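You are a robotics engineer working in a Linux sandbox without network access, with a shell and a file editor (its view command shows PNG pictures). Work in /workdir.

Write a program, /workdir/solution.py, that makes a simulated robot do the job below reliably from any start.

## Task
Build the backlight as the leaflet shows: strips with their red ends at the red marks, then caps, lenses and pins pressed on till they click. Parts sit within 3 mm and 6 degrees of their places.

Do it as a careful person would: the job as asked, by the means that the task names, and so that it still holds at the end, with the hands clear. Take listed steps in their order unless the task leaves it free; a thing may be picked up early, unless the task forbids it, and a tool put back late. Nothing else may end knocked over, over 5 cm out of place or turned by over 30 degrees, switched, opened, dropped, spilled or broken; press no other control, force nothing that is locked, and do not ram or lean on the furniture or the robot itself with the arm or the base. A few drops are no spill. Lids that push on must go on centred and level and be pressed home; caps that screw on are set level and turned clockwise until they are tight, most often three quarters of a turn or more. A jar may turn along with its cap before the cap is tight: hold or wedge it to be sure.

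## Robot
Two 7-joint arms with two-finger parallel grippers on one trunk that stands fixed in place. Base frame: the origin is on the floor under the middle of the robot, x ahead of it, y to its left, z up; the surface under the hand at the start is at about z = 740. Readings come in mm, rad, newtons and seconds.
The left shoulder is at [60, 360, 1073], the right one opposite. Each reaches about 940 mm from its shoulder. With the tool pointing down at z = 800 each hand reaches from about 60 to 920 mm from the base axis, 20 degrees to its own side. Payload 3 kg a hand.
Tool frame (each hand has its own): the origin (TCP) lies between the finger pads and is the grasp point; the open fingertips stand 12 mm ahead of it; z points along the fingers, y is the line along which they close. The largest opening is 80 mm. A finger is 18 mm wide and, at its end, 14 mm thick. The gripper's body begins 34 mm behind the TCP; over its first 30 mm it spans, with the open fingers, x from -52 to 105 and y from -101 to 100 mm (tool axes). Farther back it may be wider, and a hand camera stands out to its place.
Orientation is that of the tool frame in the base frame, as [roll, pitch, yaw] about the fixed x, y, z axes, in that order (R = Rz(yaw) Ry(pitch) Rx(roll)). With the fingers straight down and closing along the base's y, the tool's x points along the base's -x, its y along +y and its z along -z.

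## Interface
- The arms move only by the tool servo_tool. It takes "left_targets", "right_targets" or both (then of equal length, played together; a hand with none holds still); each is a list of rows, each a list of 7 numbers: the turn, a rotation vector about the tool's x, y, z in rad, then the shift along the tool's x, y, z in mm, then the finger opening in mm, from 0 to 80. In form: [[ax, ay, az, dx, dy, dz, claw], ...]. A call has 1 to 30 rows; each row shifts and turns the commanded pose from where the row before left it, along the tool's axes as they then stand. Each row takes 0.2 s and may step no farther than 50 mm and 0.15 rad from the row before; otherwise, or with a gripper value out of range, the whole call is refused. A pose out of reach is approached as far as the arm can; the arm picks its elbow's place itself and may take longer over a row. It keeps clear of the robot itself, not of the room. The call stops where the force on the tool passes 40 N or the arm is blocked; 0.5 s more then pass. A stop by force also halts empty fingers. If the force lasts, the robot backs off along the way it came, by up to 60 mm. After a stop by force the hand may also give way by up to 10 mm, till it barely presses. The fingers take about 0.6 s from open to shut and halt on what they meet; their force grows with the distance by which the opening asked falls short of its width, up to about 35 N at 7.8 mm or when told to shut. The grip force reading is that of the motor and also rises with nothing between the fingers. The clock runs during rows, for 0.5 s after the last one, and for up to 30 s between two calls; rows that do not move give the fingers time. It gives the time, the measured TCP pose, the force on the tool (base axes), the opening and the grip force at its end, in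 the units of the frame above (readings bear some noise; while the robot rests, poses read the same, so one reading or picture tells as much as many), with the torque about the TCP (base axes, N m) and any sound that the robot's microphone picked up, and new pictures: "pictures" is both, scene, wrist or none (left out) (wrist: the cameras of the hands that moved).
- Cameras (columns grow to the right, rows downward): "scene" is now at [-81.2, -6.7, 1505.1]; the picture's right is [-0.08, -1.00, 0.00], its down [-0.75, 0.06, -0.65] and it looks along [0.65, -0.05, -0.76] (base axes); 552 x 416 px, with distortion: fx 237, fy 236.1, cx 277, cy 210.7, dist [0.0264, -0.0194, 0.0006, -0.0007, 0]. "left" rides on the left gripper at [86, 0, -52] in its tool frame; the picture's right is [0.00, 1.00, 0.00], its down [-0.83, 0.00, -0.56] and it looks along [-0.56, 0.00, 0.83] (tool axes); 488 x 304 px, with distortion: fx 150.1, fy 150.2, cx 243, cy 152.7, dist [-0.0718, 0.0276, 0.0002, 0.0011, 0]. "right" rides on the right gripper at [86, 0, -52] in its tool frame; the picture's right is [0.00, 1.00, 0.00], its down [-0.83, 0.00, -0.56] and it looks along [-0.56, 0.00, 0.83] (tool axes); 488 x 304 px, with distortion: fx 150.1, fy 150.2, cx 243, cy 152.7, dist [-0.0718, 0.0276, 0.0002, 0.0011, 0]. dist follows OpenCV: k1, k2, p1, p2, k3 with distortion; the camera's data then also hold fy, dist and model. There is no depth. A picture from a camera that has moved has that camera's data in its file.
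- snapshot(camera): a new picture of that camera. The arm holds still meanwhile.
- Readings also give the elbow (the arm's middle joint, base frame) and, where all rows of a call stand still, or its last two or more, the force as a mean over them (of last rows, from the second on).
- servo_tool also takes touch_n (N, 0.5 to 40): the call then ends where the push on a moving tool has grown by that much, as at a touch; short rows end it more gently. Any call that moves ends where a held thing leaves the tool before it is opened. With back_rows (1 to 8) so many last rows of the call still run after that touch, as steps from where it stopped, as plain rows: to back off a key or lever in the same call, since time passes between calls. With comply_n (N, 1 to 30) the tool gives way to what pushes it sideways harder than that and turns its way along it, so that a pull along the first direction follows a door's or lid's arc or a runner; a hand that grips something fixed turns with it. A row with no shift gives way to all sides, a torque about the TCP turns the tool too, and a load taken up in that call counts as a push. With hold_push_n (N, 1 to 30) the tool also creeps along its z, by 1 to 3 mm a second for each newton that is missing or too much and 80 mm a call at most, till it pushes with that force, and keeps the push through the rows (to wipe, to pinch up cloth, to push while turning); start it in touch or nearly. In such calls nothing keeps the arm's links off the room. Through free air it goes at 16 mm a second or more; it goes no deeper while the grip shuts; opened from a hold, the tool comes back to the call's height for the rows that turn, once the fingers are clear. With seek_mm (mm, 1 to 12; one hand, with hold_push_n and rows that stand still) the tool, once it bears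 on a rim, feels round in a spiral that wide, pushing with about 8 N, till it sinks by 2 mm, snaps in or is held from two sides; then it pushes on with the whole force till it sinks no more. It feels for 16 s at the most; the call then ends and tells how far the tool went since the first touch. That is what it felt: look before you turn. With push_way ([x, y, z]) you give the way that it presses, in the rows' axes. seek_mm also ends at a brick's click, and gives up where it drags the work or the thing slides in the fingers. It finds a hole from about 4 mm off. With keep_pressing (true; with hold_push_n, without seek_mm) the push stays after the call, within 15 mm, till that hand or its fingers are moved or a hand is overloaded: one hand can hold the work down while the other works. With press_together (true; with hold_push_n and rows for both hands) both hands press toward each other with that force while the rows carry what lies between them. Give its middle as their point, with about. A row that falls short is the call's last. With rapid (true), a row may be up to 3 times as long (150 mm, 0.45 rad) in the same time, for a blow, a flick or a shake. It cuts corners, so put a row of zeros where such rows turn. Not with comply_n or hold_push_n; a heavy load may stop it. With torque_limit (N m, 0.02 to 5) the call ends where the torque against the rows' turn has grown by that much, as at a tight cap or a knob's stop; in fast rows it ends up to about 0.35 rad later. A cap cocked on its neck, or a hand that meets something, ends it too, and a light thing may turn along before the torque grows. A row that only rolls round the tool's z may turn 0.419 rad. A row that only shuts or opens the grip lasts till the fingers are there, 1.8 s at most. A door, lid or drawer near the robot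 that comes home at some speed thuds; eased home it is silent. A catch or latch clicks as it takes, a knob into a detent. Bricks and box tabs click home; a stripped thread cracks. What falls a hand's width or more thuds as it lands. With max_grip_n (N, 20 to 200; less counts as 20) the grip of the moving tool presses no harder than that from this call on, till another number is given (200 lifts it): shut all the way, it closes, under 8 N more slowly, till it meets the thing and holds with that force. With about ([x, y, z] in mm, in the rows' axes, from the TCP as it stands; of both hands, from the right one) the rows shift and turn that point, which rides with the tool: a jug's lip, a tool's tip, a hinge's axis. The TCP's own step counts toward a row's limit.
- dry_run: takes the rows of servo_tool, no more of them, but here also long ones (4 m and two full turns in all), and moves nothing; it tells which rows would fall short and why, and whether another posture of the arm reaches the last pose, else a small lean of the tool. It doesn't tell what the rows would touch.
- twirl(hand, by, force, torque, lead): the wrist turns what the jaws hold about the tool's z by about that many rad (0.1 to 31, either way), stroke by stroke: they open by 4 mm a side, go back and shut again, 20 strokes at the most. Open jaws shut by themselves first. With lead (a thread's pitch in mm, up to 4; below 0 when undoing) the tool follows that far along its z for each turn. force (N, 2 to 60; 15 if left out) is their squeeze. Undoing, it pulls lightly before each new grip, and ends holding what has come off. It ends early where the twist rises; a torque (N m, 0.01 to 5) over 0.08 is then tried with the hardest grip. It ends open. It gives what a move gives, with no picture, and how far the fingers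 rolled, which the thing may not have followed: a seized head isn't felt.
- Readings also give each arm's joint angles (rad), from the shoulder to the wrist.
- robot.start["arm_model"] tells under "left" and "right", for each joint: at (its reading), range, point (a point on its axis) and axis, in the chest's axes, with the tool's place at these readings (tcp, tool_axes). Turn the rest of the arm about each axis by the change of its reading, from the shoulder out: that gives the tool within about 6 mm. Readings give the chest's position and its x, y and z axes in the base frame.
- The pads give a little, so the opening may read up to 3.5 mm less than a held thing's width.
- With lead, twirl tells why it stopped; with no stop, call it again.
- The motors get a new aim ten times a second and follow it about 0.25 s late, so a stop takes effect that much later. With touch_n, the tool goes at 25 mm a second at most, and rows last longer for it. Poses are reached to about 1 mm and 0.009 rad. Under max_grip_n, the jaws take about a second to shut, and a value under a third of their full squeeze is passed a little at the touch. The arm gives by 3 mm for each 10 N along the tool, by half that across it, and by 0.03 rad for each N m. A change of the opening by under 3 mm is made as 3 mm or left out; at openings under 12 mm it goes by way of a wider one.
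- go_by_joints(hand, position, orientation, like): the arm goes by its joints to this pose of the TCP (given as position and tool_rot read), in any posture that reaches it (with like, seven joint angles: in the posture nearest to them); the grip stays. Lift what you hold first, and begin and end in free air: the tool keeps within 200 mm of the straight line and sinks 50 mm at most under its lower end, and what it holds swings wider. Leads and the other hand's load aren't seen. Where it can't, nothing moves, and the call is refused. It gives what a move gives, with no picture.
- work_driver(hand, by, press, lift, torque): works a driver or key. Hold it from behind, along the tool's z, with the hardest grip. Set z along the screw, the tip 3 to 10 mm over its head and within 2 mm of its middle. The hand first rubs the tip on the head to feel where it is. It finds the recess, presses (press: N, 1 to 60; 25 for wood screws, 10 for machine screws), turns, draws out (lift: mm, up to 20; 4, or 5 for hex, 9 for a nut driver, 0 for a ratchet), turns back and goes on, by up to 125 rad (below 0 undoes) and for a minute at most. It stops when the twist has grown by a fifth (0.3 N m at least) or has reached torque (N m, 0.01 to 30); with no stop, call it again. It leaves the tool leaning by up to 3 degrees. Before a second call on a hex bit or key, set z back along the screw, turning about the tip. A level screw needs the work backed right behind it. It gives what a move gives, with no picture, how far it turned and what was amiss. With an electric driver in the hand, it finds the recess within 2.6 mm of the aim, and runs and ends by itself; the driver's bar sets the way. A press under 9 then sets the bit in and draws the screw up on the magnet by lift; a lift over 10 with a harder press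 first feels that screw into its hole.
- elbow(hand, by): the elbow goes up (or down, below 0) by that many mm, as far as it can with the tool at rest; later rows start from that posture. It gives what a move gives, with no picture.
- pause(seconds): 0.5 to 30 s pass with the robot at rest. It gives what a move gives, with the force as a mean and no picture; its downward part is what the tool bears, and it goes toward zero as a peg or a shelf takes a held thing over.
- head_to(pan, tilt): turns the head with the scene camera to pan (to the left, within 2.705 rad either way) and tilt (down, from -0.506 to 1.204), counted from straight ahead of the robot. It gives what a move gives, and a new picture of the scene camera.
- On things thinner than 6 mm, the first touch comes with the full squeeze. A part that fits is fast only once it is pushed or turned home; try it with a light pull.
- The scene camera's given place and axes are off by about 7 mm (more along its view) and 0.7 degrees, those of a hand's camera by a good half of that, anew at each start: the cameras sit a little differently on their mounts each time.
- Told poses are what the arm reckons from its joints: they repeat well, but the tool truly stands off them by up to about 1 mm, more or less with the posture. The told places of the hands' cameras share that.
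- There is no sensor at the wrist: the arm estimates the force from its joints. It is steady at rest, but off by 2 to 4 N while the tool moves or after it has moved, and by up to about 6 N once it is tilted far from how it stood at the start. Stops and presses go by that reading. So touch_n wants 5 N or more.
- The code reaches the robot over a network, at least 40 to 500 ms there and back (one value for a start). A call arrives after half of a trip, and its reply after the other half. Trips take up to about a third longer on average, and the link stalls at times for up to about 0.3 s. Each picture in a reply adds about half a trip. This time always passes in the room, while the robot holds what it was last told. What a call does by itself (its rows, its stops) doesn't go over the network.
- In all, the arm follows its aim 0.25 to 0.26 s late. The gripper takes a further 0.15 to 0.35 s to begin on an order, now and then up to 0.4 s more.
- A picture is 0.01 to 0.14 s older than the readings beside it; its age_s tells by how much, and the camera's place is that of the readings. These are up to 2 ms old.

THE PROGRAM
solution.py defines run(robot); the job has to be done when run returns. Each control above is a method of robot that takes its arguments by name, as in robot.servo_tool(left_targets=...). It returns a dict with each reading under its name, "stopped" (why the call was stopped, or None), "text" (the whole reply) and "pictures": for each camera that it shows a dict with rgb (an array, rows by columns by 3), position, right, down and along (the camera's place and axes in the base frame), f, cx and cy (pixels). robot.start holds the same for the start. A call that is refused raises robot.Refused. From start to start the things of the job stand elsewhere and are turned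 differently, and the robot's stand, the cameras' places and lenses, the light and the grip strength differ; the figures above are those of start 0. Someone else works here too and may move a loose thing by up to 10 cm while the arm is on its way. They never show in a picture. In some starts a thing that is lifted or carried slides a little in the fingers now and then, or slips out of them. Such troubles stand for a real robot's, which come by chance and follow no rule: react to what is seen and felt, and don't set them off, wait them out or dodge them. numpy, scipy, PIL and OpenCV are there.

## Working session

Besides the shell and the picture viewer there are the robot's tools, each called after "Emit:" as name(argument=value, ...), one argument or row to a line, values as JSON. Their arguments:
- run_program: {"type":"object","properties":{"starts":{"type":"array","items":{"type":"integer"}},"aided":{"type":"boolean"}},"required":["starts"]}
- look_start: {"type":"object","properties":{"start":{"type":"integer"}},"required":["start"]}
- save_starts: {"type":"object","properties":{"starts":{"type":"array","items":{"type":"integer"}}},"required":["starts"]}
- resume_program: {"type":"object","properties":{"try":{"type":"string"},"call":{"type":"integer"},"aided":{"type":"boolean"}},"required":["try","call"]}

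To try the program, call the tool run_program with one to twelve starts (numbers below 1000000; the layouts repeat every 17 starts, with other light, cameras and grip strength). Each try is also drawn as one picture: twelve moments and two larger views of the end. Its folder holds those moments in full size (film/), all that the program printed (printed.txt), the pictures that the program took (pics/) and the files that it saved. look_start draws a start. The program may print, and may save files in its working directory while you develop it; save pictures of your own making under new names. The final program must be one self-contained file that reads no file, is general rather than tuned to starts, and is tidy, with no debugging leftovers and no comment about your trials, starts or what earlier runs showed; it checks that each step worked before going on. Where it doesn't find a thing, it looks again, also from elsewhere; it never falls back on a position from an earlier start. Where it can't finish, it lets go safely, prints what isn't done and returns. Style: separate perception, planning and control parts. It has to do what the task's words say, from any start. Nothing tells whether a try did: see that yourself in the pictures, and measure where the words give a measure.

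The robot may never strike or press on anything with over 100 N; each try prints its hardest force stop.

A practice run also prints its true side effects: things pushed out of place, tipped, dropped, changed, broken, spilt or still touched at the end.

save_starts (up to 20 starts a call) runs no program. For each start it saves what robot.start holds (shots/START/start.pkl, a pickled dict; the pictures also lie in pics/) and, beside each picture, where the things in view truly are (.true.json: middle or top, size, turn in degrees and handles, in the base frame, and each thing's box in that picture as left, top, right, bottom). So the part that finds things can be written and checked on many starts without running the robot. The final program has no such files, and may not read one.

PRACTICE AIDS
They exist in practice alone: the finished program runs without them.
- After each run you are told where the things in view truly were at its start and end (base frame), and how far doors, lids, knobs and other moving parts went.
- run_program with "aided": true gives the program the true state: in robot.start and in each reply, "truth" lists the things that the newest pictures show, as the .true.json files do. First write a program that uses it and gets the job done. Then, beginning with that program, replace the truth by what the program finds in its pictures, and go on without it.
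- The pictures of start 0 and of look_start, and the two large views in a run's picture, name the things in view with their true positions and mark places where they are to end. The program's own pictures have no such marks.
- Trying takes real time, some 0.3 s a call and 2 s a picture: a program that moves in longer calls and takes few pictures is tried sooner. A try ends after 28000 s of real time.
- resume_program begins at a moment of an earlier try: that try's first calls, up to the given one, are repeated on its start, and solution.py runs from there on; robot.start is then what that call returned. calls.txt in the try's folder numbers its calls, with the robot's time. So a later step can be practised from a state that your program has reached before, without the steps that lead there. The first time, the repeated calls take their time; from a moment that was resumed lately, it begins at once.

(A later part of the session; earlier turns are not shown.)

Emit:
run_program(
  starts=[165,166,167,168,169,170,171,172,173,174,175,176],
)

```text
start 165: the program ran to its end; ended at 999 s after 475 calls; force stops 3, the hardest at 41 N; side effects: none; picture: runs/035_start165/film.png
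truly, at the start (base frame, mm): backlight chassis middle [583.0, 1.0, 750.0], turned -18.0 degrees; diode strip middle [675.0, -199.0, 762.0], turned 8.0 degrees; diode strip middle [682.0, -249.0, 762.0], turned 8.0 degrees; diode strip middle [689.0, -298.0, 762.0], turned 8.0 degrees; retaining cap middle [761.0, -368.0, 757.0], turned -90.0 degrees; retaining cap middle [761.0, -408.0, 757.0], turned -90.0 degrees; retaining cap middle [491.0, -371.0, 745.0], turned -7.0 degrees; retaining cap middle [695.0, -460.0, 745.0], turned -45.0 degrees; retaining cap middle [489.0, -275.0, 745.0], turned -44.0 degrees; retaining cap middle [569.0, -468.0, 745.0], turned 154.0 degrees; diode lens middle [760.0, 326.0, 756.0], turned -8.0 degrees; diode lens middle [896.0, 278.0, 744.0], turned -115.0 degrees; diode lens middle [804.0, 261.0, 744.0], turned -90.0 degrees; diode lens middle [594.0, 388.0, 744.0], turned -62.0 degrees; diode lens middle [741.0, 263.0, 756.0], turned 142.0 degrees; diode lens middle [701.0, 228.0, 756.0], turned -90.0 degrees
truly, at the end (base frame, mm): backlight chassis middle [585.0, 0.0, 750.0], turned -18.0 degrees; diode strip middle [604.0, 58.0, 755.0], turned -18.0 degrees; diode strip middle [585.0, 0.0, 755.0], turned -18.0 degrees; diode strip middle [566.0, -57.0, 755.0], turned -18.0 degrees; retaining cap middle [732.0, 16.0, 759.0], turned -15.0 degrees; retaining cap middle [492.0, 94.0, 759.0], turned -10.0 degrees; retaining cap middle [695.0, -98.0, 759.0], turned -52.0 degrees; retaining cap middle [455.0, -20.0, 759.0], turned 30.0 degrees; retaining cap middle [714.0, -41.0, 759.0], turned -45.0 degrees; retaining cap middle [473.0, 37.0, 759.0], turned -179.0 degrees; diode lens middle [643.0, -81.0, 757.0], turned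 -8.0 degrees; diode lens middle [509.0, 25.0, 757.0], turned 96.0 degrees; diode lens middle [566.0, -57.0, 757.0], turned 150.0 degrees; diode lens middle [490.0, -32.0, 757.0], turned -135.0 degrees; diode lens middle [661.0, -24.0, 757.0], turned 96.0 degrees; diode lens middle [585.0, 0.0, 757.0], turned -120.0 degrees
Trying again: the lens did not click.
The backlight is built.

start 166: the program ran to its end; ended at 965 s after 446 calls; force stops 1, the hardest at 40 N; side effects: none; picture: runs/035_start166/film.png
truly, at the start (base frame, mm): backlight chassis middle [619.0, -9.0, 750.0], turned -93.0 degrees; diode strip middle [673.0, -221.0, 762.0], turned 1.0 degrees; diode strip middle [674.0, -271.0, 762.0], turned 1.0 degrees; diode strip middle [674.0, -321.0, 762.0], turned 1.0 degrees; retaining cap middle [690.0, -537.0, 745.0], turned 60.0 degrees; retaining cap middle [665.0, -502.0, 745.0], turned 152.0 degrees; retaining cap middle [507.0, -369.0, 745.0], turned 114.0 degrees; retaining cap middle [477.0, -415.0, 745.0], turned -33.0 degrees; diode lens middle [808.0, 371.0, 744.0], turned 24.0 degrees; diode lens middle [780.0, 173.0, 744.0], turned 18.0 degrees; diode lens middle [797.0, 213.0, 744.0], turned -106.0 degrees; diode lens middle [769.0, 428.0, 744.0], turned -131.0 degrees; diode lens middle [701.0, 270.0, 756.0], turned -90.0 degrees; diode lens middle [723.0, 176.0, 744.0], turned -95.0 degrees; diode lens middle [555.0, 249.0, 744.0], turned -135.0 degrees; diode lens middle [655.0, 270.0, 756.0], turned -90.0 degrees
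truly, at the end (base frame, mm): backlight chassis middle [623.0, -10.0, 750.0], turned -93.0 degrees; diode strip middle [563.0, -7.0, 755.0], turned -93.0 degrees; diode strip middle [623.0, -10.0, 755.0], turned -93.0 degrees; diode strip middle [683.0, -14.0, 755.0], turned -93.0 degrees; retaining cap middle [630.0, 108.0, 759.0], turned 24.0 degrees; retaining cap middle [615.0, -145.0, 759.0], turned 62.0 degrees; retaining cap middle [570.0, 111.0, 759.0], turned 105.0 degrees; retaining cap middle [675.0, -149.0, 759.0], turned 34.0 degrees; retaining cap middle [555.0, -142.0, 759.0], turned 163.0 degrees; retaining cap middle [690.0, 104.0, 759.0], turned -123.0 degrees; diode lens middle [559.0, -87.0, 757.0], turned 176.0 degrees; diode lens middle [683.0, -14.0, 757.0], turned 17.0 degrees; diode lens middle [678.0, -94.0, 757.0], turned -106.0 degrees; diode lens middle [563.0, -7.0, 757.0], turned -130.0 degrees; diode lens middle [628.0, 70.0, 757.0], turned -75.0 degrees; diode lens middle [568.0, 73.0, 757.0], turned -8.0 degrees
Trying again: no loose pin is in sight.
The backlight is built.

start 167: the program ran to its end; ended at 910 s after 449 calls; force stops 0; side effects: none; picture: runs/035_start167/film.png
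truly, at the start (base frame, mm): backlight chassis middle [694.0, -2.0, 750.0], turned -170.0 degrees; diode strip middle [689.0, -201.0, 762.0], turned 0.0 degrees; diode strip middle [689.0, -251.0, 762.0], turned 0.0 degrees; diode strip middle [688.0, -301.0, 762.0], turned 0.0 degrees; retaining cap middle [504.0, -367.0, 745.0], turned -1.0 degrees; retaining cap middle [579.0, -508.0, 745.0], turned -121.0 degrees; diode lens middle [922.0, 285.0, 744.0], turned 37.0 degrees; diode lens middle [846.0, 304.0, 756.0], turned 82.0 degrees; diode lens middle [824.0, 161.0, 744.0], turned -98.0 degrees; diode lens middle [887.0, 367.0, 744.0], turned -127.0 degrees; diode lens middle [801.0, 270.0, 756.0], turned -90.0 degrees; diode lens middle [802.0, 195.0, 749.0], turned -1.0 degrees; diode lens middle [763.0, 423.0, 744.0], turned -125.0 degrees; diode lens middle [745.0, 279.0, 756.0], turned -33.0 degrees; diode lens middle [764.0, 214.0, 756.0], turned -138.0 degrees; support pin middle [631.0, 395.0, 746.0], turned 1.0 degrees
truly, at the end (base frame, mm): backlight chassis middle [699.0, -2.0, 750.0], turned -169.0 degrees; diode strip middle [688.0, 56.0, 755.0], turned -170.0 degrees; diode strip middle [699.0, -2.0, 755.0], turned -169.0 degrees; diode strip middle [710.0, -62.0, 755.0], turned -170.0 degrees; retaining cap middle [804.0, 78.0, 759.0], turned -171.0 degrees; retaining cap middle [815.0, 19.0, 759.0], turned 47.0 degrees; retaining cap middle [826.0, -40.0, 759.0], turned 86.0 degrees; retaining cap middle [555.0, 32.0, 759.0], turned -103.0 degrees; retaining cap middle [566.0, -27.0, 759.0], turned 0.0 degrees; retaining cap middle [577.0, -86.0, 759.0], turned 88.0 degrees; diode lens middle [621.0, -17.0, 757.0], turned 67.0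 degrees; diode lens middle [778.0, 13.0, 757.0], turned 96.0 degrees; diode lens middle [688.0, 56.0, 757.0], turned -115.0 degrees; diode lens middle [789.0, -47.0, 757.0], turned -157.0 degrees; diode lens middle [609.0, 42.0, 757.0], turned -105.0 degrees; diode lens middle [710.0, -62.0, 757.0], turned 17.0 degrees
The backlight is built.

start 168: the program ran to its end; ended at 1296 s after 516 calls; force stops 1, the hardest at 40 N; side effects: none; picture: runs/035_start168/film.png
truly, at the start (base frame, mm): backlight chassis middle [612.0, 7.0, 750.0], turned -91.0 degrees; diode strip middle [693.0, -229.0, 762.0], turned -2.0 degrees; diode strip middle [691.0, -279.0, 762.0], turned -2.0 degrees; diode strip middle [689.0, -329.0, 762.0], turned -2.0 degrees; retaining cap middle [719.0, -396.0, 757.0], turned -86.0 degrees; retaining cap middle [815.0, -485.0, 745.0], turned -98.0 degrees; retaining cap middle [674.0, -399.0, 757.0], turned -86.0 degrees; retaining cap middle [779.0, -423.0, 745.0], turned -147.0 degrees; retaining cap middle [560.0, -368.0, 745.0], turned 63.0 degrees; retaining cap middle [501.0, -400.0, 745.0], turned -80.0 degrees; diode lens middle [881.0, 214.0, 744.0], turned 99.0 degrees; diode lens middle [747.0, 270.0, 756.0], turned -90.0 degrees; diode lens middle [793.0, 198.0, 744.0], turned -104.0 degrees; diode lens middle [701.0, 312.0, 756.0], turned -90.0 degrees; diode lens middle [701.0, 270.0, 756.0], turned -90.0 degrees; diode lens middle [701.0, 228.0, 756.0], turned -90.0 degrees
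truly, at the end (base frame, mm): backlight chassis middle [614.0, 7.0, 750.0], turned -91.0 degrees; diode strip middle [555.0, 7.0, 755.0], turned -91.0 degrees; diode strip middle [615.0, 7.0, 755.0], turned -91.0 degrees; diode strip middle [674.0, 6.0, 755.0], turned -91.0 degrees; retaining cap middle [672.0, -129.0, 759.0], turned 126.0 degrees; retaining cap middle [552.0, -127.0, 759.0], turned 15.0 degrees; retaining cap middle [556.0, 125.0, 759.0], turned -71.0 degrees; retaining cap middle [676.0, 124.0, 759.0], turned 26.0 degrees; retaining cap middle [616.0, 125.0, 759.0], turned 63.0 degrees; retaining cap middle [612.0, -128.0, 759.0], turned -122.0 degrees; diode lens middle [553.0, -73.0, 757.0], turned 91.0 degrees; diode lens middle [613.0, -73.0, 757.0], turned 147.0 degrees; diode lens middle [674.0, 6.0, 757.0], turned -103.0 degrees; diode lens middle [556.0, 87.0, 757.0], turned -133.0 degrees; diode lens middle [676.0, 86.0, 757.0], turned -89.0 degrees; diode lens middle [615.0, 7.0, 757.0], turned -90.0 degrees
Trying again: the lens did not click.
Trying again: no loose lens is in sight.
The backlight is built.

start 169: the program ran to its end; ended at 1184 s after 511 calls; force stops 2, the hardest at 40 N; side effects: none; picture: runs/035_start169/film.png
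truly, at the start (base frame, mm): backlight chassis middle [713.0, -3.0, 750.0], turned -94.0 degrees; diode strip middle [673.0, -222.0, 762.0], turned 0.0 degrees; diode strip middle [673.0, -272.0, 762.0], turned 0.0 degrees; diode strip middle [673.0, -322.0, 762.0], turned 0.0 degrees; retaining cap middle [644.0, -377.0, 757.0], turned -85.0 degrees; retaining cap middle [648.0, -417.0, 757.0], turned -85.0 degrees; retaining cap middle [569.0, -373.0, 745.0], turned -40.0 degrees; retaining cap middle [618.0, -466.0, 745.0], turned -15.0 degrees; diode lens middle [676.0, 415.0, 744.0], turned -90.0 degrees; diode lens middle [821.0, 216.0, 744.0], turned -102.0 degrees; diode lens middle [741.0, 331.0, 756.0], turned -2.0 degrees; diode lens middle [701.0, 270.0, 756.0], turned -90.0 degrees; diode lens middle [699.0, 202.0, 749.0], turned 0.0 degrees; diode lens middle [607.0, 311.0, 756.0], turned 83.0 degrees; diode lens middle [655.0, 270.0, 756.0], turned -90.0 degrees; diode lens middle [655.0, 228.0, 756.0], turned -90.0 degrees
truly, at the end (base frame, mm): backlight chassis middle [713.0, 2.0, 750.0], turned -94.0 degrees; diode strip middle [653.0, 6.0, 755.0], turned -94.0 degrees; diode strip middle [714.0, 2.0, 755.0], turned -94.0 degrees; diode strip middle [773.0, -2.0, 755.0], turned -94.0 degrees; retaining cap middle [645.0, -129.0, 759.0], turned 13.0 degrees; retaining cap middle [705.0, -133.0, 759.0], turned 65.0 degrees; retaining cap middle [661.0, 123.0, 759.0], turned -87.0 degrees; retaining cap middle [764.0, -137.0, 759.0], turned 124.0 degrees; retaining cap middle [781.0, 116.0, 759.0], turned -42.0 degrees; retaining cap middle [721.0, 119.0, 759.0], turned -60.0 degrees; diode lens middle [773.0, -2.0, 757.0], turned -165.0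 degrees; diode lens middle [708.0, -78.0, 757.0], turned -112.0 degrees; diode lens middle [714.0, 2.0, 757.0], turned -163.0 degrees; diode lens middle [658.0, 86.0, 757.0], turned 13.0 degrees; diode lens middle [653.0, 6.0, 757.0], turned -120.0 degrees; diode lens middle [768.0, -82.0, 757.0], turned 64.0 degrees
Trying again: the right hand lost its load.
Trying again: the left hand lost its load.
The backlight is built.

start 170: the program ran to its end; ended at 829 s after 387 calls; force stops 0; side effects: none; picture: runs/035_start170/film.png
truly, at the start (base frame, mm): backlight chassis middle [563.0, -34.0, 750.0], turned 17.0 degrees; diode strip middle [673.0, -222.0, 762.0], turned 0.0 degrees; diode strip middle [673.0, -272.0, 762.0], turned 0.0 degrees; diode strip middle [673.0, -322.0, 762.0], turned 0.0 degrees; retaining cap middle [761.0, -405.0, 757.0], turned -107.0 degrees; retaining cap middle [805.0, -533.0, 745.0], turned -76.0 degrees; retaining cap middle [707.0, -400.0, 757.0], turned -1.0 degrees; retaining cap middle [614.0, -530.0, 745.0], turned -27.0 degrees; retaining cap middle [496.0, -370.0, 745.0], turned 28.0 degrees; retaining cap middle [562.0, -460.0, 745.0], turned -83.0 degrees; diode lens middle [690.0, 357.0, 744.0], turned -50.0 degrees; diode lens middle [791.0, 376.0, 744.0], turned -75.0 degrees; diode lens middle [805.0, 232.0, 744.0], turned 5.0 degrees; diode lens middle [746.0, 380.0, 744.0], turned 30.0 degrees; diode lens middle [701.0, 270.0, 756.0], turned -90.0 degrees; diode lens middle [701.0, 228.0, 756.0], turned -90.0 degrees
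truly, at the end (base frame, mm): backlight chassis middle [564.0, -36.0, 750.0], turned 17.0 degrees; diode strip middle [547.0, 22.0, 755.0], turned 17.0 degrees; diode strip middle [564.0, -36.0, 755.0], turned 17.0 degrees; diode strip middle [581.0, -93.0, 755.0], turned 17.0 degrees; retaining cap middle [451.0, -70.0, 759.0], turned -28.0 degrees; retaining cap middle [468.0, -127.0, 759.0], turned 72.0 degrees; retaining cap middle [711.0, -55.0, 759.0], turned 14.0 degrees; retaining cap middle [677.0, 60.0, 759.0], turned 7.0 degrees; retaining cap middle [434.0, -12.0, 759.0], turned -73.0 degrees; retaining cap middle [694.0, 2.0, 759.0], turned -65.0 degrees; diode lens middle [505.0, -116.0, 757.0], turned 131.0 degrees; diode lens middle [471.0, -1.0, 757.0], turned -135.0 degrees; diode lens middle [547.0, 22.0, 757.0], turned -22.0 degrees; diode lens middle [488.0, -59.0, 757.0], turned -30.0 degrees; diode lens middle [658.0, -71.0, 757.0], turned -135.0 degrees; diode lens middle [564.0, -36.0, 757.0], turned -89.0 degrees
Trying again: the right hand lost its load.
Not done: strip at (0, 0)

start 171: the program ran to its end; ended at 1169 s after 428 calls; force stops 0; side effects: none; picture: runs/035_start171/film.png
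truly, at the start (base frame, mm): backlight chassis middle [501.0, -53.0, 750.0], turned 11.0 degrees; diode strip middle [673.0, -222.0, 762.0], turned 0.0 degrees; diode strip middle [673.0, -272.0, 762.0], turned 0.0 degrees; diode strip middle [673.0, -322.0, 762.0], turned 0.0 degrees; retaining cap middle [780.0, -390.0, 745.0], turned -160.0 degrees; retaining cap middle [739.0, -506.0, 745.0], turned -44.0 degrees; retaining cap middle [676.0, -381.0, 757.0], turned -91.0 degrees; retaining cap middle [551.0, -495.0, 745.0], turned 125.0 degrees; retaining cap middle [499.0, -395.0, 745.0], turned -49.0 degrees; retaining cap middle [593.0, -547.0, 745.0], turned -174.0 degrees; diode lens middle [815.0, 360.0, 744.0], turned -74.0 degrees; diode lens middle [756.0, 177.0, 756.0], turned -124.0 degrees; diode lens middle [658.0, 426.0, 744.0], turned -85.0 degrees; diode lens middle [718.0, 203.0, 756.0], turned -124.0 degrees; diode lens middle [696.0, 130.0, 749.0], turned 142.0 degrees; diode lens middle [704.0, 263.0, 756.0], turned -124.0 degrees
truly, at the end (base frame, mm): backlight chassis middle [502.0, -54.0, 750.0], turned 11.0 degrees; diode strip middle [572.0, -76.0, 753.0], turned 6.0 degrees; diode strip middle [491.0, 4.0, 755.0], turned 11.0 degrees; diode strip middle [502.0, -54.0, 755.0], turned 11.0 degrees; retaining cap middle [676.0, -381.0, 757.0], turned -91.0 degrees; retaining cap middle [551.0, -495.0, 745.0], turned 125.0 degrees; retaining cap middle [499.0, -395.0, 745.0], turned -49.0 degrees; retaining cap middle [593.0, -547.0, 745.0], turned -174.0 degrees; diode lens middle [815.0, 360.0, 744.0], turned -74.0 degrees; diode lens middle [756.0, 177.0, 756.0], turned -124.0 degrees; diode lens middle [892.0, 254.0, 744.0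], turned -84.0 degrees; diode lens middle [658.0, 426.0, 744.0], turned -85.0 degrees; diode lens middle [718.0, 203.0, 756.0], turned -124.0 degrees; diode lens middle [696.0, 130.0, 749.0], turned 142.0 degrees; diode lens middle [704.0, 263.0, 756.0], turned -124.0 degrees; diode lens middle [680.0, 228.0, 756.0], turned -124.0 degrees
Trying again: the right hand lost its load.
Trying again: the strip has shifted in the hand.
Trying again: a strip is not where it was.
Trying again: the fingers did not find what was seen.
Trying again: no strip that can be taken is in sight.
Trying again: no strip that can be taken is in sight.
Trying again: no strip that can be taken is in sight.
Trying again: a strip is not where it was.
Trying again: a strip is not where it was.
Trying again: the strip did not go over its studs.
Trying again: the strip did not go over its studs.
Trying again: no strip that can be taken is in sight.
Trying again: no strip that can be taken is in sight.
Trying again: no strip that can be taken is in sight.
Trying again: no strip that can be taken is in sight.
Trying again: no strip that can be taken is in sight.
Not done: strip at (0, -60), cap at (-118, -60), cap at (135, -60), cap at (-118, 0), cap at (135, 0), cap at (-118, 60), cap at (135, 60), lens at (-80, -60), lens at (0, -60), lens at (80, -60), lens at (-80, 0), lens at (0, 0), lens at (80, 0), lens at (-80, 60), lens at (0, 60), lens at (80, 60), pin at (-40, 30), pin at (40, -30)

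start 172: the program ran to its end; ended at 966 s after 444 calls; force stops 0; side effects: none; picture: runs/035_start172/film.png
truly, at the start (base frame, mm): backlight chassis middle [694.0, -14.0, 750.0], turned 89.0 degrees; diode strip middle [673.0, -222.0, 762.0], turned 0.0 degrees; diode strip middle [673.0, -272.0, 762.0], turned 0.0 degrees; diode strip middle [673.0, -322.0, 762.0], turned 0.0 degrees; retaining cap middle [805.0, -494.0, 745.0], turned -99.0 degrees; retaining cap middle [663.0, -364.0, 757.0], turned 111.0 degrees; retaining cap middle [681.0, -462.0, 745.0], turned 157.0 degrees; retaining cap middle [622.0, -399.0, 757.0], turned -72.0 degrees; retaining cap middle [704.0, -488.0, 745.0], turned -65.0 degrees; diode lens middle [819.0, 251.0, 744.0], turned 179.0 degrees; diode lens middle [812.0, 190.0, 744.0], turned 23.0 degrees; diode lens middle [770.0, 187.0, 744.0], turned -18.0 degrees; diode lens middle [701.0, 312.0, 756.0], turned -90.0 degrees; diode lens middle [733.0, 276.0, 756.0], turned 81.0 degrees; diode lens middle [701.0, 228.0, 756.0], turned -90.0 degrees; diode lens middle [689.0, 358.0, 744.0], turned 71.0 degrees
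truly, at the end (base frame, mm): backlight chassis middle [695.0, -18.0, 750.0], turned 90.0 degrees; diode strip middle [755.0, -18.0, 755.0], turned 90.0 degrees; diode strip middle [636.0, -18.0, 755.0], turned 90.0 degrees; diode strip middle [695.0, -17.0, 755.0], turned 90.0 degrees; retaining cap middle [695.0, 117.0, 759.0], turned -35.0 degrees; retaining cap middle [635.0, -136.0, 759.0], turned -69.0 degrees; retaining cap middle [635.0, 117.0, 759.0], turned 115.0 degrees; retaining cap middle [755.0, 117.0, 759.0], turned 103.0 degrees; retaining cap middle [755.0, -136.0, 759.0], turned 109.0 degrees; retaining cap middle [695.0, -136.0, 759.0], turned -80.0 degrees; diode lens middle [695.0, 63.0, 757.0], turned 163.0 degrees; diode lens middle [636.0, -98.0, 757.0], turned 22.0 degrees; diode lens middle [695.0, -17.0, 757.0], turned -18.0 degrees; diode lens middle [755.0, -18.0, 757.0], turned -89.0 degrees; diode lens middle [695.0, -97.0, 757.0], turned -54.0 degrees; diode lens middle [636.0, -18.0, 757.0], turned -89.0 degrees
Trying again: the right hand lost its load.
The backlight is built.

start 173: the program ran to its end; ended at 1251 s after 578 calls; force stops 2, the hardest at 43 N; side effects: none; picture: runs/035_start173/film.png
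truly, at the start (base frame, mm): backlight chassis middle [607.0, 89.0, 750.0], turned -87.0 degrees; diode strip middle [673.0, -122.0, 762.0], turned 0.0 degrees; diode strip middle [673.0, -172.0, 762.0], turned 0.0 degrees; diode strip middle [673.0, -222.0, 762.0], turned 0.0 degrees; retaining cap middle [612.0, -320.0, 757.0], turned 69.0 degrees; retaining cap middle [570.0, -339.0, 757.0], turned 123.0 degrees; retaining cap middle [702.0, -288.0, 745.0], turned 49.0 degrees; retaining cap middle [523.0, -375.0, 745.0], turned 45.0 degrees; diode lens middle [800.0, 455.0, 744.0], turned 155.0 degrees; diode lens middle [747.0, 370.0, 756.0], turned -90.0 degrees; diode lens middle [781.0, 237.0, 744.0], turned 87.0 degrees; diode lens middle [691.0, 461.0, 744.0], turned 90.0 degrees; diode lens middle [701.0, 370.0, 756.0], turned -90.0 degrees; diode lens middle [701.0, 328.0, 756.0], turned -90.0 degrees; diode lens middle [522.0, 376.0, 744.0], turned 33.0 degrees; diode lens middle [642.0, 376.0, 756.0], turned 31.0 degrees
truly, at the end (base frame, mm): backlight chassis middle [612.0, 86.0, 750.0], turned -87.0 degrees; diode strip middle [552.0, 84.0, 755.0], turned -87.0 degrees; diode strip middle [612.0, 86.0, 755.0], turned -87.0 degrees; diode strip middle [672.0, 89.0, 755.0], turned -87.0 degrees; retaining cap middle [606.0, 204.0, 759.0], turned 139.0 degrees; retaining cap middle [546.0, 201.0, 759.0], turned 62.0 degrees; retaining cap middle [618.0, -48.0, 759.0], turned 54.0 degrees; retaining cap middle [558.0, -51.0, 759.0], turned 105.0 degrees; retaining cap middle [678.0, -46.0, 759.0], turned 50.0 degrees; retaining cap middle [666.0, 207.0, 759.0], turned 106.0 degrees; diode lens middle [552.0, 84.0, 757.0], turned 154.0 degrees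; diode lens middle [556.0, 4.0, 757.0], turned -90.0 degrees; diode lens middle [672.0, 89.0, 757.0], turned 88.0 degrees; diode lens middle [608.0, 166.0, 757.0], turned 46.0 degrees; diode lens middle [615.0, 6.0, 757.0], turned -90.0 degrees; diode lens middle [676.0, 9.0, 757.0], turned -120.0 degrees
Trying again: a strip is not where it was.
Trying again: the lens did not click.
The backlight is built.

start 174: the program ran to its end; ended at 1024 s after 492 calls; force stops 0; side effects: none; picture: runs/035_start174/film.png
truly, at the start (base frame, mm): backlight chassis middle [641.0, -55.0, 750.0], turned -96.0 degrees; diode strip middle [759.0, -277.0, 762.0], turned -3.0 degrees; diode strip middle [756.0, -326.0, 762.0], turned -3.0 degrees; diode strip middle [754.0, -376.0, 762.0], turned -3.0 degrees; retaining cap middle [710.0, -454.0, 757.0], turned -90.0 degrees; retaining cap middle [648.0, -458.0, 757.0], turned -77.0 degrees; retaining cap middle [598.0, -505.0, 745.0], turned -82.0 degrees; diode lens middle [845.0, 276.0, 744.0], turned -173.0 degrees; diode lens middle [803.0, 15.0, 744.0], turned -84.0 degrees; diode lens middle [731.0, 262.0, 756.0], turned 22.0 degrees; diode lens middle [751.0, 220.0, 756.0], turned -90.0 degrees; diode lens middle [751.0, 178.0, 756.0], turned -90.0 degrees; diode lens middle [655.0, 342.0, 744.0], turned 80.0 degrees; diode lens middle [705.0, 220.0, 756.0], turned -90.0 degrees; diode lens middle [688.0, 181.0, 756.0], turned 127.0 degrees; support pin middle [507.0, 190.0, 746.0], turned 108.0 degrees
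truly, at the end (base frame, mm): backlight chassis middle [641.0, -56.0, 750.0], turned -96.0 degrees; diode strip middle [581.0, -49.0, 755.0], turned -96.0 degrees; diode strip middle [641.0, -56.0, 755.0], turned -96.0 degrees; diode strip middle [700.0, -62.0, 755.0], turned -96.0 degrees; retaining cap middle [567.0, -184.0, 759.0], turned -80.0 degrees; retaining cap middle [713.0, 55.0, 759.0], turned -125.0 degrees; retaining cap middle [594.0, 68.0, 759.0], turned -90.0 degrees; retaining cap middle [627.0, -190.0, 759.0], turned -17.0 degrees; retaining cap middle [653.0, 62.0, 759.0], turned -74.0 degrees; retaining cap middle [686.0, -196.0, 759.0], turned 144.0 degrees; diode lens middle [573.0, -129.0, 757.0], turned -174.0 degrees; diode lens middle [632.0, -135.0, 757.0], turned -11.0 degrees; diode lens middle [700.0, -62.0, 757.0], turned -84.0 degrees; diode lens middle [581.0, -49.0, 757.0], turned -158.0 degrees; diode lens middle [589.0, 31.0, 757.0], turned -90.0 degrees; diode lens middle [649.0, 24.0, 757.0], turned -89.0 degrees
Trying again: the right hand lost its load.
The backlight is built.

start 175: the program ran to its end; ended at 939 s after 446 calls; force stops 2, the hardest at 41 N; side effects: none; picture: runs/035_start175/film.png
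truly, at the start (base frame, mm): backlight chassis middle [614.0, -8.0, 750.0], turned -93.0 degrees; diode strip middle [731.0, -236.0, 762.0], turned 0.0 degrees; diode strip middle [731.0, -286.0, 762.0], turned 0.0 degrees; diode strip middle [731.0, -336.0, 762.0], turned 0.0 degrees; retaining cap middle [557.0, -383.0, 757.0], turned -162.0 degrees; retaining cap middle [786.0, -482.0, 745.0], turned 99.0 degrees; retaining cap middle [494.0, -384.0, 757.0], turned -96.0 degrees; retaining cap middle [613.0, -514.0, 745.0], turned -142.0 degrees; diode lens middle [804.0, 295.0, 744.0], turned -111.0 degrees; diode lens middle [742.0, 299.0, 756.0], turned -91.0 degrees; diode lens middle [758.0, 23.0, 744.0], turned -90.0 degrees; diode lens middle [697.0, 342.0, 756.0], turned -91.0 degrees; diode lens middle [696.0, 300.0, 756.0], turned -91.0 degrees; diode lens middle [683.0, 238.0, 756.0], turned 58.0 degrees; diode lens middle [651.0, 343.0, 756.0], turned -91.0 degrees; diode lens middle [650.0, 301.0, 756.0], turned -91.0 degrees
truly, at the end (base frame, mm): backlight chassis middle [615.0, -11.0, 750.0], turned -93.0 degrees; diode strip middle [555.0, -7.0, 755.0], turned -93.0 degrees; diode strip middle [615.0, -11.0, 755.0], turned -93.0 degrees; diode strip middle [674.0, -14.0, 755.0], turned -93.0 degrees; retaining cap middle [681.0, 104.0, 759.0], turned 173.0 degrees; retaining cap middle [667.0, -149.0, 759.0], turned -60.0 degrees; retaining cap middle [607.0, -145.0, 759.0], turned 152.0 degrees; retaining cap middle [622.0, 107.0, 759.0], turned 98.0 degrees; retaining cap middle [547.0, -142.0, 759.0], turned -52.0 degrees; retaining cap middle [562.0, 111.0, 759.0], turned -126.0 degrees; diode lens middle [550.0, -87.0, 757.0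], turned -112.0 degrees; diode lens middle [615.0, -11.0, 757.0], turned -92.0 degrees; diode lens middle [674.0, -14.0, 757.0], turned -90.0 degrees; diode lens middle [555.0, -7.0, 757.0], turned -90.0 degrees; diode lens middle [619.0, 69.0, 757.0], turned -60.0 degrees; diode lens middle [560.0, 73.0, 757.0], turned -47.0 degrees
Trying again: no loose cap is in sight.
The backlight is built.

start 176: the program ran to its end; ended at 863 s after 421 calls; force stops 2, the hardest at 40 N; side effects: none; picture: runs/035_start176/film.png
truly, at the start (base frame, mm): backlight chassis middle [570.0, -6.0, 750.0], turned -28.0 degrees; diode strip middle [661.0, -217.0, 762.0], turned 2.0 degrees; diode strip middle [663.0, -267.0, 762.0], turned 2.0 degrees; diode strip middle [664.0, -317.0, 762.0], turned 2.0 degrees; retaining cap middle [681.0, -411.0, 757.0], turned 95.0 degrees; retaining cap middle [640.0, -541.0, 745.0], turned -115.0 degrees; retaining cap middle [641.0, -386.0, 757.0], turned -81.0 degrees; retaining cap middle [773.0, -410.0, 745.0], turned -158.0 degrees; retaining cap middle [555.0, -381.0, 745.0], turned -51.0 degrees; retaining cap middle [509.0, -473.0, 745.0], turned 121.0 degrees; diode lens middle [796.0, 302.0, 744.0], turned -43.0 degrees; diode lens middle [815.0, 237.0, 744.0], turned -47.0 degrees; diode lens middle [799.0, 369.0, 744.0], turned 139.0 degrees; diode lens middle [701.0, 270.0, 756.0], turned -90.0 degrees; diode lens middle [701.0, 228.0, 756.0], turned -90.0 degrees; diode lens middle [622.0, 404.0, 744.0], turned 61.0 degrees
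truly, at the end (base frame, mm): backlight chassis middle [574.0, -7.0, 750.0], turned -27.0 degrees; diode strip middle [601.0, 46.0, 755.0], turned -27.0 degrees; diode strip middle [574.0, -7.0, 755.0], turned -27.0 degrees; diode strip middle [546.0, -60.0, 755.0], turned -27.0 degrees; retaining cap middle [722.0, -15.0, 759.0], turned 18.0 degrees; retaining cap middle [442.0, -6.0, 759.0], turned 154.0 degrees; retaining cap middle [497.0, 101.0, 759.0], turned -50.0 degrees; retaining cap middle [694.0, -68.0, 759.0], turned 130.0 degrees; retaining cap middle [469.0, 47.0, 759.0], turned -52.0 degrees; retaining cap middle [667.0, -122.0, 759.0], turned 77.0 degrees; diode lens middle [475.0, -24.0, 757.0], turned -126.0 degrees; diode lens middle [617.0, -97.0, 757.0], turned -103.0 degrees; diode lens middle [530.0, 83.0, 757.0], turned -107.0 degrees; diode lens middle [503.0, 30.0, 757.0], turned 78.0 degrees; diode lens middle [645.0, -43.0, 757.0], turned 128.0 degrees; diode lens middle [673.0, 10.0, 757.0], turned -89.0 degrees
The backlight is built.
```

View /workdir/runs/035_start171/film.png

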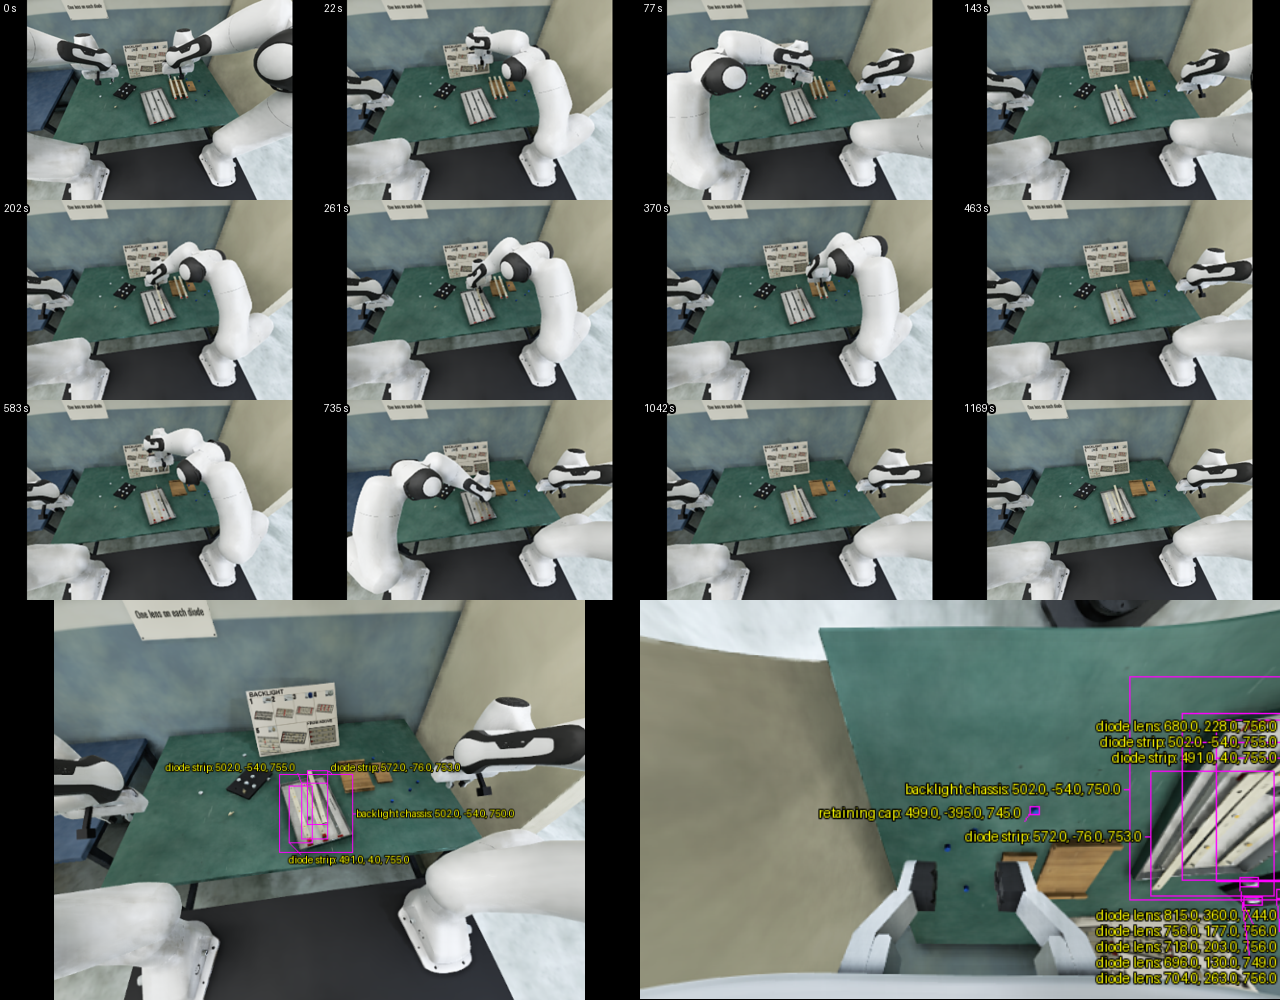

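```bash
cd /workdir; ls runs/035_start171/pics/*.png | xargs -n1 basename | tr '\n' ' ' | sed 's/.png//g; s/_right/R/g; s/_left/L/g'; echo; cat src/b2_chassis.py
```

```text
000L 000R 000_scene 002L 004L 005L 007L 010R 011R 013R 014R 021R 022R 024R 025R 026R 029L 031L 032L 033L 035L 038R 042R 047L 049L 050L 052L 053L 055R 057R 058R 059R 060R 064R 075L 076L 077L 078L 081R 082R 083R 084R 086R 091L 092L 093L 095L 097R 098R 099R 100R 104L 106L 114L 115L 116L 117L 119R 121R 122R 123R 124R 128R 129R 134R 135R 139R 140R 145R 150L 152L 153L 154L 155L 157R 159R 160R 161R 164L 165L 166L 167L 171R 172R 173R 175R 177L 178L 180L 181L 183R 185R 186R 187R 190L 193L 194L 195L 196L 200R 201R 203R 204R 206L 210L 212L 213L 214L 216R 217R 218R 219R 224L 227L 228L 310L 312L 313L 314L 315L 317R 319R 320R 321R 324L 325L 406L 408L 409L 410L 412R 414R 415R 416R 417R 420L 421L 426L 429L 431L 432L 433L 435R 436R 437R 438R 441L 442L 443L 444L 446R 448R 449R 450R 452L 453L 454L 455L 457R 459R 460R 461R 463L 465L 466L 467L 471R 472R 473R 474R 


# =============================================================================
# Perception: the large things
# =============================================================================

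class Overview:
    """Several views merged into one plan of the workplace, at one height."""

    GRAIN = 4.0

    def __init__(self, views, height):
        self.points = grid(np.arange(200, 1100, self.GRAIN), np.arange(-800, 801, self.GRAIN), height)
        self.colours = [view.colours_at(view.project(self.points)) for view in views]
        self.weights = [view.sees(self.points) * unit(view.camera.origin - self.points)[..., 2] ** 4
                        for view in views]

    def votes(self, test):
        """From 1 where all views pass a colour test to -1 where none does; 0 where none sees."""
        return (sum(weight * np.where(test(colours), 1, -1) for colours, weight in zip(self.colours, self.weights))
                / (sum(self.weights) + 0.01))

    def covered_by(self, frame, half, margin=0.0):
        return (abs(frame.inverse()(self.points)[..., :2]) < vec(*half) + margin).all(-1)

    def best_match(self, votes, pattern, size, yaws):
        """Where a pattern agrees best with the votes: the score, 2 at most, and its x, y and yaw.

        pattern(x, y) gives the regions that should and that should not have votes.
        """
        steps = np.arange(-(size // self.GRAIN), size // self.GRAIN + 1) * self.GRAIN
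        best = (-np.inf,)
        for yaw in yaws:
            x, y, _ = np.moveaxis(grid(steps, steps) @ rotation(0, 0, yaw), -1, 0)
            inside, around = pattern(x, y)
            scores = cv2.filter2D(votes, -1, inside / inside.sum() - around / around.sum(),
                                  borderType=cv2.BORDER_CONSTANT)
            cell = np.unravel_index(scores.argmax(), scores.shape)
            best = max(best, (scores[cell], *self.points[cell][:2], yaw))
        return best

    def find_box(self, votes, half, table, least):
        def pattern(x, y):
            beyond = np.maximum(abs(x) - half[0], abs(y) - half[1])
            return beyond < -2, (beyond > 3) & (beyond < 14)

        score, x, y, yaw = self.best_match(votes, pattern, np.hypot(*half) + 20, np.arange(0, 180, 3) * DEG)
        return Frame.level((x, y, table), yaw) if score > least else None


def slid(frame):
    """Placement for fit_outline: a frame that slides, rises and turns about its z."""
    return lambda values, _view=None: frame @ Frame.level(values[:3], values[3])


def nudged(frame):
    """Placement for fit_outline: a frame that moves freely."""
    return lambda values, _view=None: frame @ Frame.nudge(values)


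def fit_level(views, outline_from, frame, spread, reaches):
    fit = fit_outline(views, outline_from, slid(frame), spread, reaches)
    return slid(frame)(fit.values), fit


def both_ways(frame):
    return [frame, frame @ Frame.level((0, 0, 0), np.pi)]


def balance_colours(views, table):
    """A first white balance, from the colour that fills most of the workplace."""
    points = grid(np.arange(350, 800, 10), np.arange(-600, 601, 10), table)
    colours = np.concatenate([view.colours(points) for view in views]) + 1
    greener = colours[colours[:, 0] < np.percentile(colours[:, 0] / colours[:, 1], 50) * colours[:, 1]]
    views[0].optics.gain = views[0].optics.gain * TABLE_COLOUR / np.median(greener, axis=0)


def top_edges(half, height, mix):
    """Outline of a box's top, for fit_outline."""
    outline = Outline.rectangle((-half[0], half[0]), (-half[1], half[1]), height, mix, spacing=8, trim=6)
    return lambda _eye: outline


def box_contour(half, height, mix):
    return lambda eye: Outline.silhouette([slab(half, height)], eye, mix, spacing=3)


rim_outline = top_edges(CHASSIS_HALF, WALL_HEIGHT, NOT_GREEN)
holder_outline = box_contour(HOLDER_HALF, TRAY_HEIGHT, NOT_GREEN + DARK)


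def over_the_wall(outline, eye):
    """Leaves out what the chassis' own walls hide."""
    shares = (WALL_HEIGHT - outline.points[:, 2:]) / (eye[2] - outline.points[:, 2:])
    crossing = outline.points + shares * (eye - outline.points)
    return outline.where((abs(crossing[:, :2]) < vec(*CHASSIS_HALF) - WALL_THICKNESS - 2).all(1))


def socket_outline(eye, x=0.0, y=0.0):
    body = np.vstack([ring(SOCKET_RADIUS, MARK_HEIGHT), ring(SOCKET_RADIUS, SOCKET_HEIGHT)]) + vec(x, y, 0)
    return Outline.join([Outline.silhouette([body], eye, DARK, spacing=2),
                         Outline.circle((x, y, SOCKET_HEIGHT), SOCKET_BORE, DARK, 12)])


def chassis_outline(eye, bare_rows=RIB_ROWS):
    """The red marks, the sockets and the far edges of the ribs that are still bare."""
    pieces = [socket_outline(eye, x, y) for x, y in SOCKETS]
    for y in RIB_ROWS:
        mark = Outline.rectangle(MARK_SPAN, (y - MARK_HALF_WIDTH, y + MARK_HALF_WIDTH), MARK_HEIGHT, RED)
        lid = RIB_HEIGHT if y in bare_rows else LAID_STRIP_HEIGHT + PLUG_HEIGHT
        hidden_from = -STRIP_HALF[0] - 1 - max(0.0, eye[0] + STRIP_HALF[0]) * (lid - MARK_HEIGHT) / (eye[2] - lid)
        pieces.append(mark.where(mark.points[:, 0] < hidden_from))
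    for y in bare_rows:
        for side in (-1, 1):
            edge = y + side * RIB_HALF_WIDTH
            if side * (edge - eye[1]) > 0:
                pieces.append(Outline.line((side * 110, edge, RIB_HEIGHT), (-side * 110, edge, RIB_HEIGHT),
                                           DARK, spacing=12))
    return over_the_wall(Outline.join(pieces), eye)


def find_chassis(views, table):
    """Searches the whole table for the chassis; returns its frame, or None."""
    overview = Overview(views, table + WALL_HEIGHT)
    frame = overview.find_box(overview.votes(is_neutral), CHASSIS_HALF, table, 1.0)
    if frame is None:
        return None
    frame, _ = fit_level(views, rim_outline, frame, (10, 10, 0.01, 0.05), (6, 4, 3))
    marks = grid(np.arange(MARK_SPAN[0] - 4, MARK_SPAN[1] + 9, 2), np.add.outer(RIB_ROWS, (-6, 0, 6)).ravel(),
                 MARK_HEIGHT)
    redness = [sum((view.colours(way(marks)) @ RED > 30).sum() for view in views) for way in both_ways(frame)]
    return both_ways(frame)[int(np.argmax(redness))] if max(redness) > 2 * min(redness) + 5 else None


def darkest_spot(view, point, scope=7.0):
    """Looks for a hole of the holder near a point; returns how much darker than the top it is, and its middle."""
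    steps = np.arange(-scope - 4, scope + 4.1, 0.5)
    points = point + grid(steps, steps)
    if not view.sees(point + ring(scope, 0, 8)).all():
        return 0.0, point
    light = cv2.GaussianBlur(view.colours_at(view.project(points)).mean(-1), (0, 0), 3)
    inner = np.s_[8:-8, 8:-8]
    cell = np.unravel_index(light[inner].argmin(), light[inner].shape)
    return 1 - light[inner][cell] / np.percentile(light, 30), points[inner][cell]


def find_hole(view, point):
    """The middle of the holder's hole near a point, or None."""
    darkness, spot = darkest_spot(view, point)
    if darkness < 0.25:
        return None
    rim = Outline.circle((0, 0, 0), HOLDER_BORE, DARK)
    return fit_level([view], lambda _eye: rim, Frame(spot), (1, 1, 0.01, 0.001), (2, 2))[0].origin


def find_furniture(views, table):
    """Finds the chassis, the leaflet and what the parts are supplied on; returns their frames by name."""
    found = {"chassis": find_chassis(views, table)}
    low, trays = Overview(views, table), Overview(views, table + TRAY_HEIGHT)
    elsewhere = ~trays.covered_by(found["chassis"], CHASSIS_HALF, 4) if found["chassis"] else 1
    green, wood = trays.votes(is_table), trays.votes(is_wood)

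    def lower_edge(x, y):
        along = abs(y) < LEAFLET_HALF_WIDTH
        beside = (abs(abs(y) - LEAFLET_HALF_WIDTH - 25) < 15) & (abs(x - 8) < 8)
        return along & (x > 3) & (x < 45), (along & (x < -4) & (x > -20)) | beside

    score, x, y, yaw = low.best_match(-low.votes(is_table) * elsewhere * (low.points[..., 0] > 700), lower_edge,
                                      LEAFLET_HALF_WIDTH + 50, np.arange(-44, 45, 2) * DEG)
    if score > 1.2:
        found["leaflet"] = Frame.level((x, y, table), yaw)
        elsewhere = elsewhere & ~trays.covered_by(found["leaflet"] @ Frame((200, 0, 0)), (200, LEAFLET_HALF_WIDTH), 20)
    found["holder"] = trays.find_box(np.maximum(trays.votes(is_black), -green - 1) * elsewhere, HOLDER_HALF, table, 1.0)
    found["board"] = trays.find_box(wood * elsewhere, BOARD_HALF, table, 1.3)
    if found["board"]:
        elsewhere = elsewhere & ~trays.covered_by(found["board"], BOARD_HALF, 6)
    found["rack"] = trays.find_box(np.where(elsewhere, (wood - green) / 2, -1), RACK_HALF, table, 0.7)
    for name, outline_from in (("holder", holder_outline), ("board", top_edges(BOARD_HALF, TRAY_HEIGHT, PALE)),
                               ("rack", top_edges(RACK_HALF, RACK_PLATE, NOT_GREEN))):
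        if found[name]:
            found[name], _ = fit_level(views, outline_from, found[name], (4, 4, 0.01, 0.04), (3, 2, 2))
    if found["holder"]:
        found["holder"] = max(both_ways(found["holder"]), key=lambda way: sum(
            darkest_spot(view, hole)[0] ** 2 for view in views for hole in way(HOLDER_HOLES)))
    return {name: frame for name, frame in found.items() if frame}


def calibrate(views, chassis):
    """Learns a camera's mount error and colour cast from its views of the bare chassis.

    Returns the chassis' frame as that arm sees it, or None if the views don't agree.
    """
    optics = views[0].optics

    def place(values, view):
        return (view.camera @ Frame.nudge(values[4:]).inverse() @ view.told.inverse()
                @ slid(chassis)(values))

    spread = (8, 8, 0.05, 0.03, 5, 5, 5, 0.01, 0.01, 0.01)
    rough = fit_outline(views, rim_outline, place, spread, (22, 18, 14, 10, 6, 4, 3))
    fine = fit_outline(views, chassis_outline, place, spread, (4, 3, 2, 2, 2), rough.values)
    if rough.support < 0.7 or fine.support < 0.5:
        return None
    optics.mount, optics.calibrated = Frame.nudge(fine.values[4:]), True
    chassis = slid(chassis)(fine.values)
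    floor = chassis(grid(range(-120, 121, 10), (-36, -24, 24, 36), FLOOR_HEIGHT))
    white = np.concatenate([view.colours(floor) for view in views])
    white = white[((white / optics.gain).max(1) < 250) & (white.min(1) > 120)]
    if len(white):
        optics.gain = optics.gain / np.median(white / white[:, 1:2], axis=0)
    return chassis


def strip_outline(_eye=None):
    x, y = STRIP_HALF
    return Outline.join(
        [Outline.line((-side * 130, -side * y, 0), (side * 130, -side * y, 0), ANY, 8) for side in (1, -1)]
        + [Outline.circle((x, 0, 0), HOLE_RADIUS, DARK, 8) for x in STRIP_HOLES]
        + [Outline.circle((x, 0, DIODE_HEIGHT), DIODE_RADIUS, YELLOW, 12) for x in DIODES]
        + [Outline.rectangle(PLUG_SPAN, (-PLUG_HALF_WIDTH, PLUG_HALF_WIDTH), PLUG_HEIGHT, RED, 4)])


def fit_strip(views, frame, spread=(6, 6, 6, 0.05, 0.03, 0.03)):
    """Refines a strip's frame; returns None if no strip is there."""
    fit = fit_outline(views, strip_outline, nudged(frame), spread, (5, 3, 2, 2))
    return frame @ Frame.nudge(fit.values) if fit.support > 0.56 and fit.count > 25 else None


def find_diode(view, point):
    """The middle of the bare diode near a point, or None if it is covered."""
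    steps = np.arange(-6, 6.1, 0.25)
    points = point + grid(steps, steps)
    colours = view.colours_at(view.project(points))
    yellow = colours @ YELLOW
    if (yellow / (colours @ BRIGHT + 20)).max() < 0.2:
        return None
    weights = (yellow - (np.median(yellow) + yellow.max()) / 2).clip(0)
    return np.tensordot(weights, points, 2) / weights.sum()


def find_strips(views, table):
    """Finds strips by a red plug with three yellow diodes in line."""
    yaws = np.arange(0, 360, 0.5) * DEG
    probes = np.array([[(x + dx, 0, DIODE_HEIGHT) for dx in (0, -9, 9)] for x in DIODES]) - PLUG
    fan = np.stack([probes @ rotation(0, 0, yaw).T for yaw in yaws])
    plugs = [(view, ray) for view in views for ray, pixels in view.blobs(is_red, view.rays) if pixels > 5]
    strips = []
    for view, ray in sorted(plugs, key=lambda plug: plug[1][2]):
        guesses = np.array([view.at_height(ray, table + height + PLUG_HEIGHT) for height in range(2, 24, 3)])
        if any(apart(guess, strip(PLUG)) < 12 for guess in guesses for strip in strips):
            continue
        points = (guesses[:, None, None, None] + fan).reshape(-1, 3, 3)
        yellow = np.array([other.colours_at(other.project(points)) @ YELLOW for other in views])
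        seen = np.array([other.sees(points[:, 0]) for other in views])
        contrast = (seen * (yellow[..., 0] - yellow[..., 1:].max(-1))).max(0).clip(0, 50)
        scores = contrast.reshape(len(guesses), len(yaws), len(DIODES)).sum(-1)
        index, turn = np.unravel_index(scores.argmax(), scores.shape)
        guess = Frame.level(guesses[index], yaws[turn]) @ Frame(-PLUG)
        # The two arms don't quite agree, so only one of them is asked.
        nearest = sorted((other for other in views if other.optics is view.optics),
                         key=lambda other: (other is not view, apart(other.camera.origin, guess.origin)))
        strip = scores.max() > 45 and fit_strip(nearest[:3], guess)
        if strip and all(apart(strip.origin, other.origin) > 12 for other in strips):
            strips.append(strip)
    return strips
```

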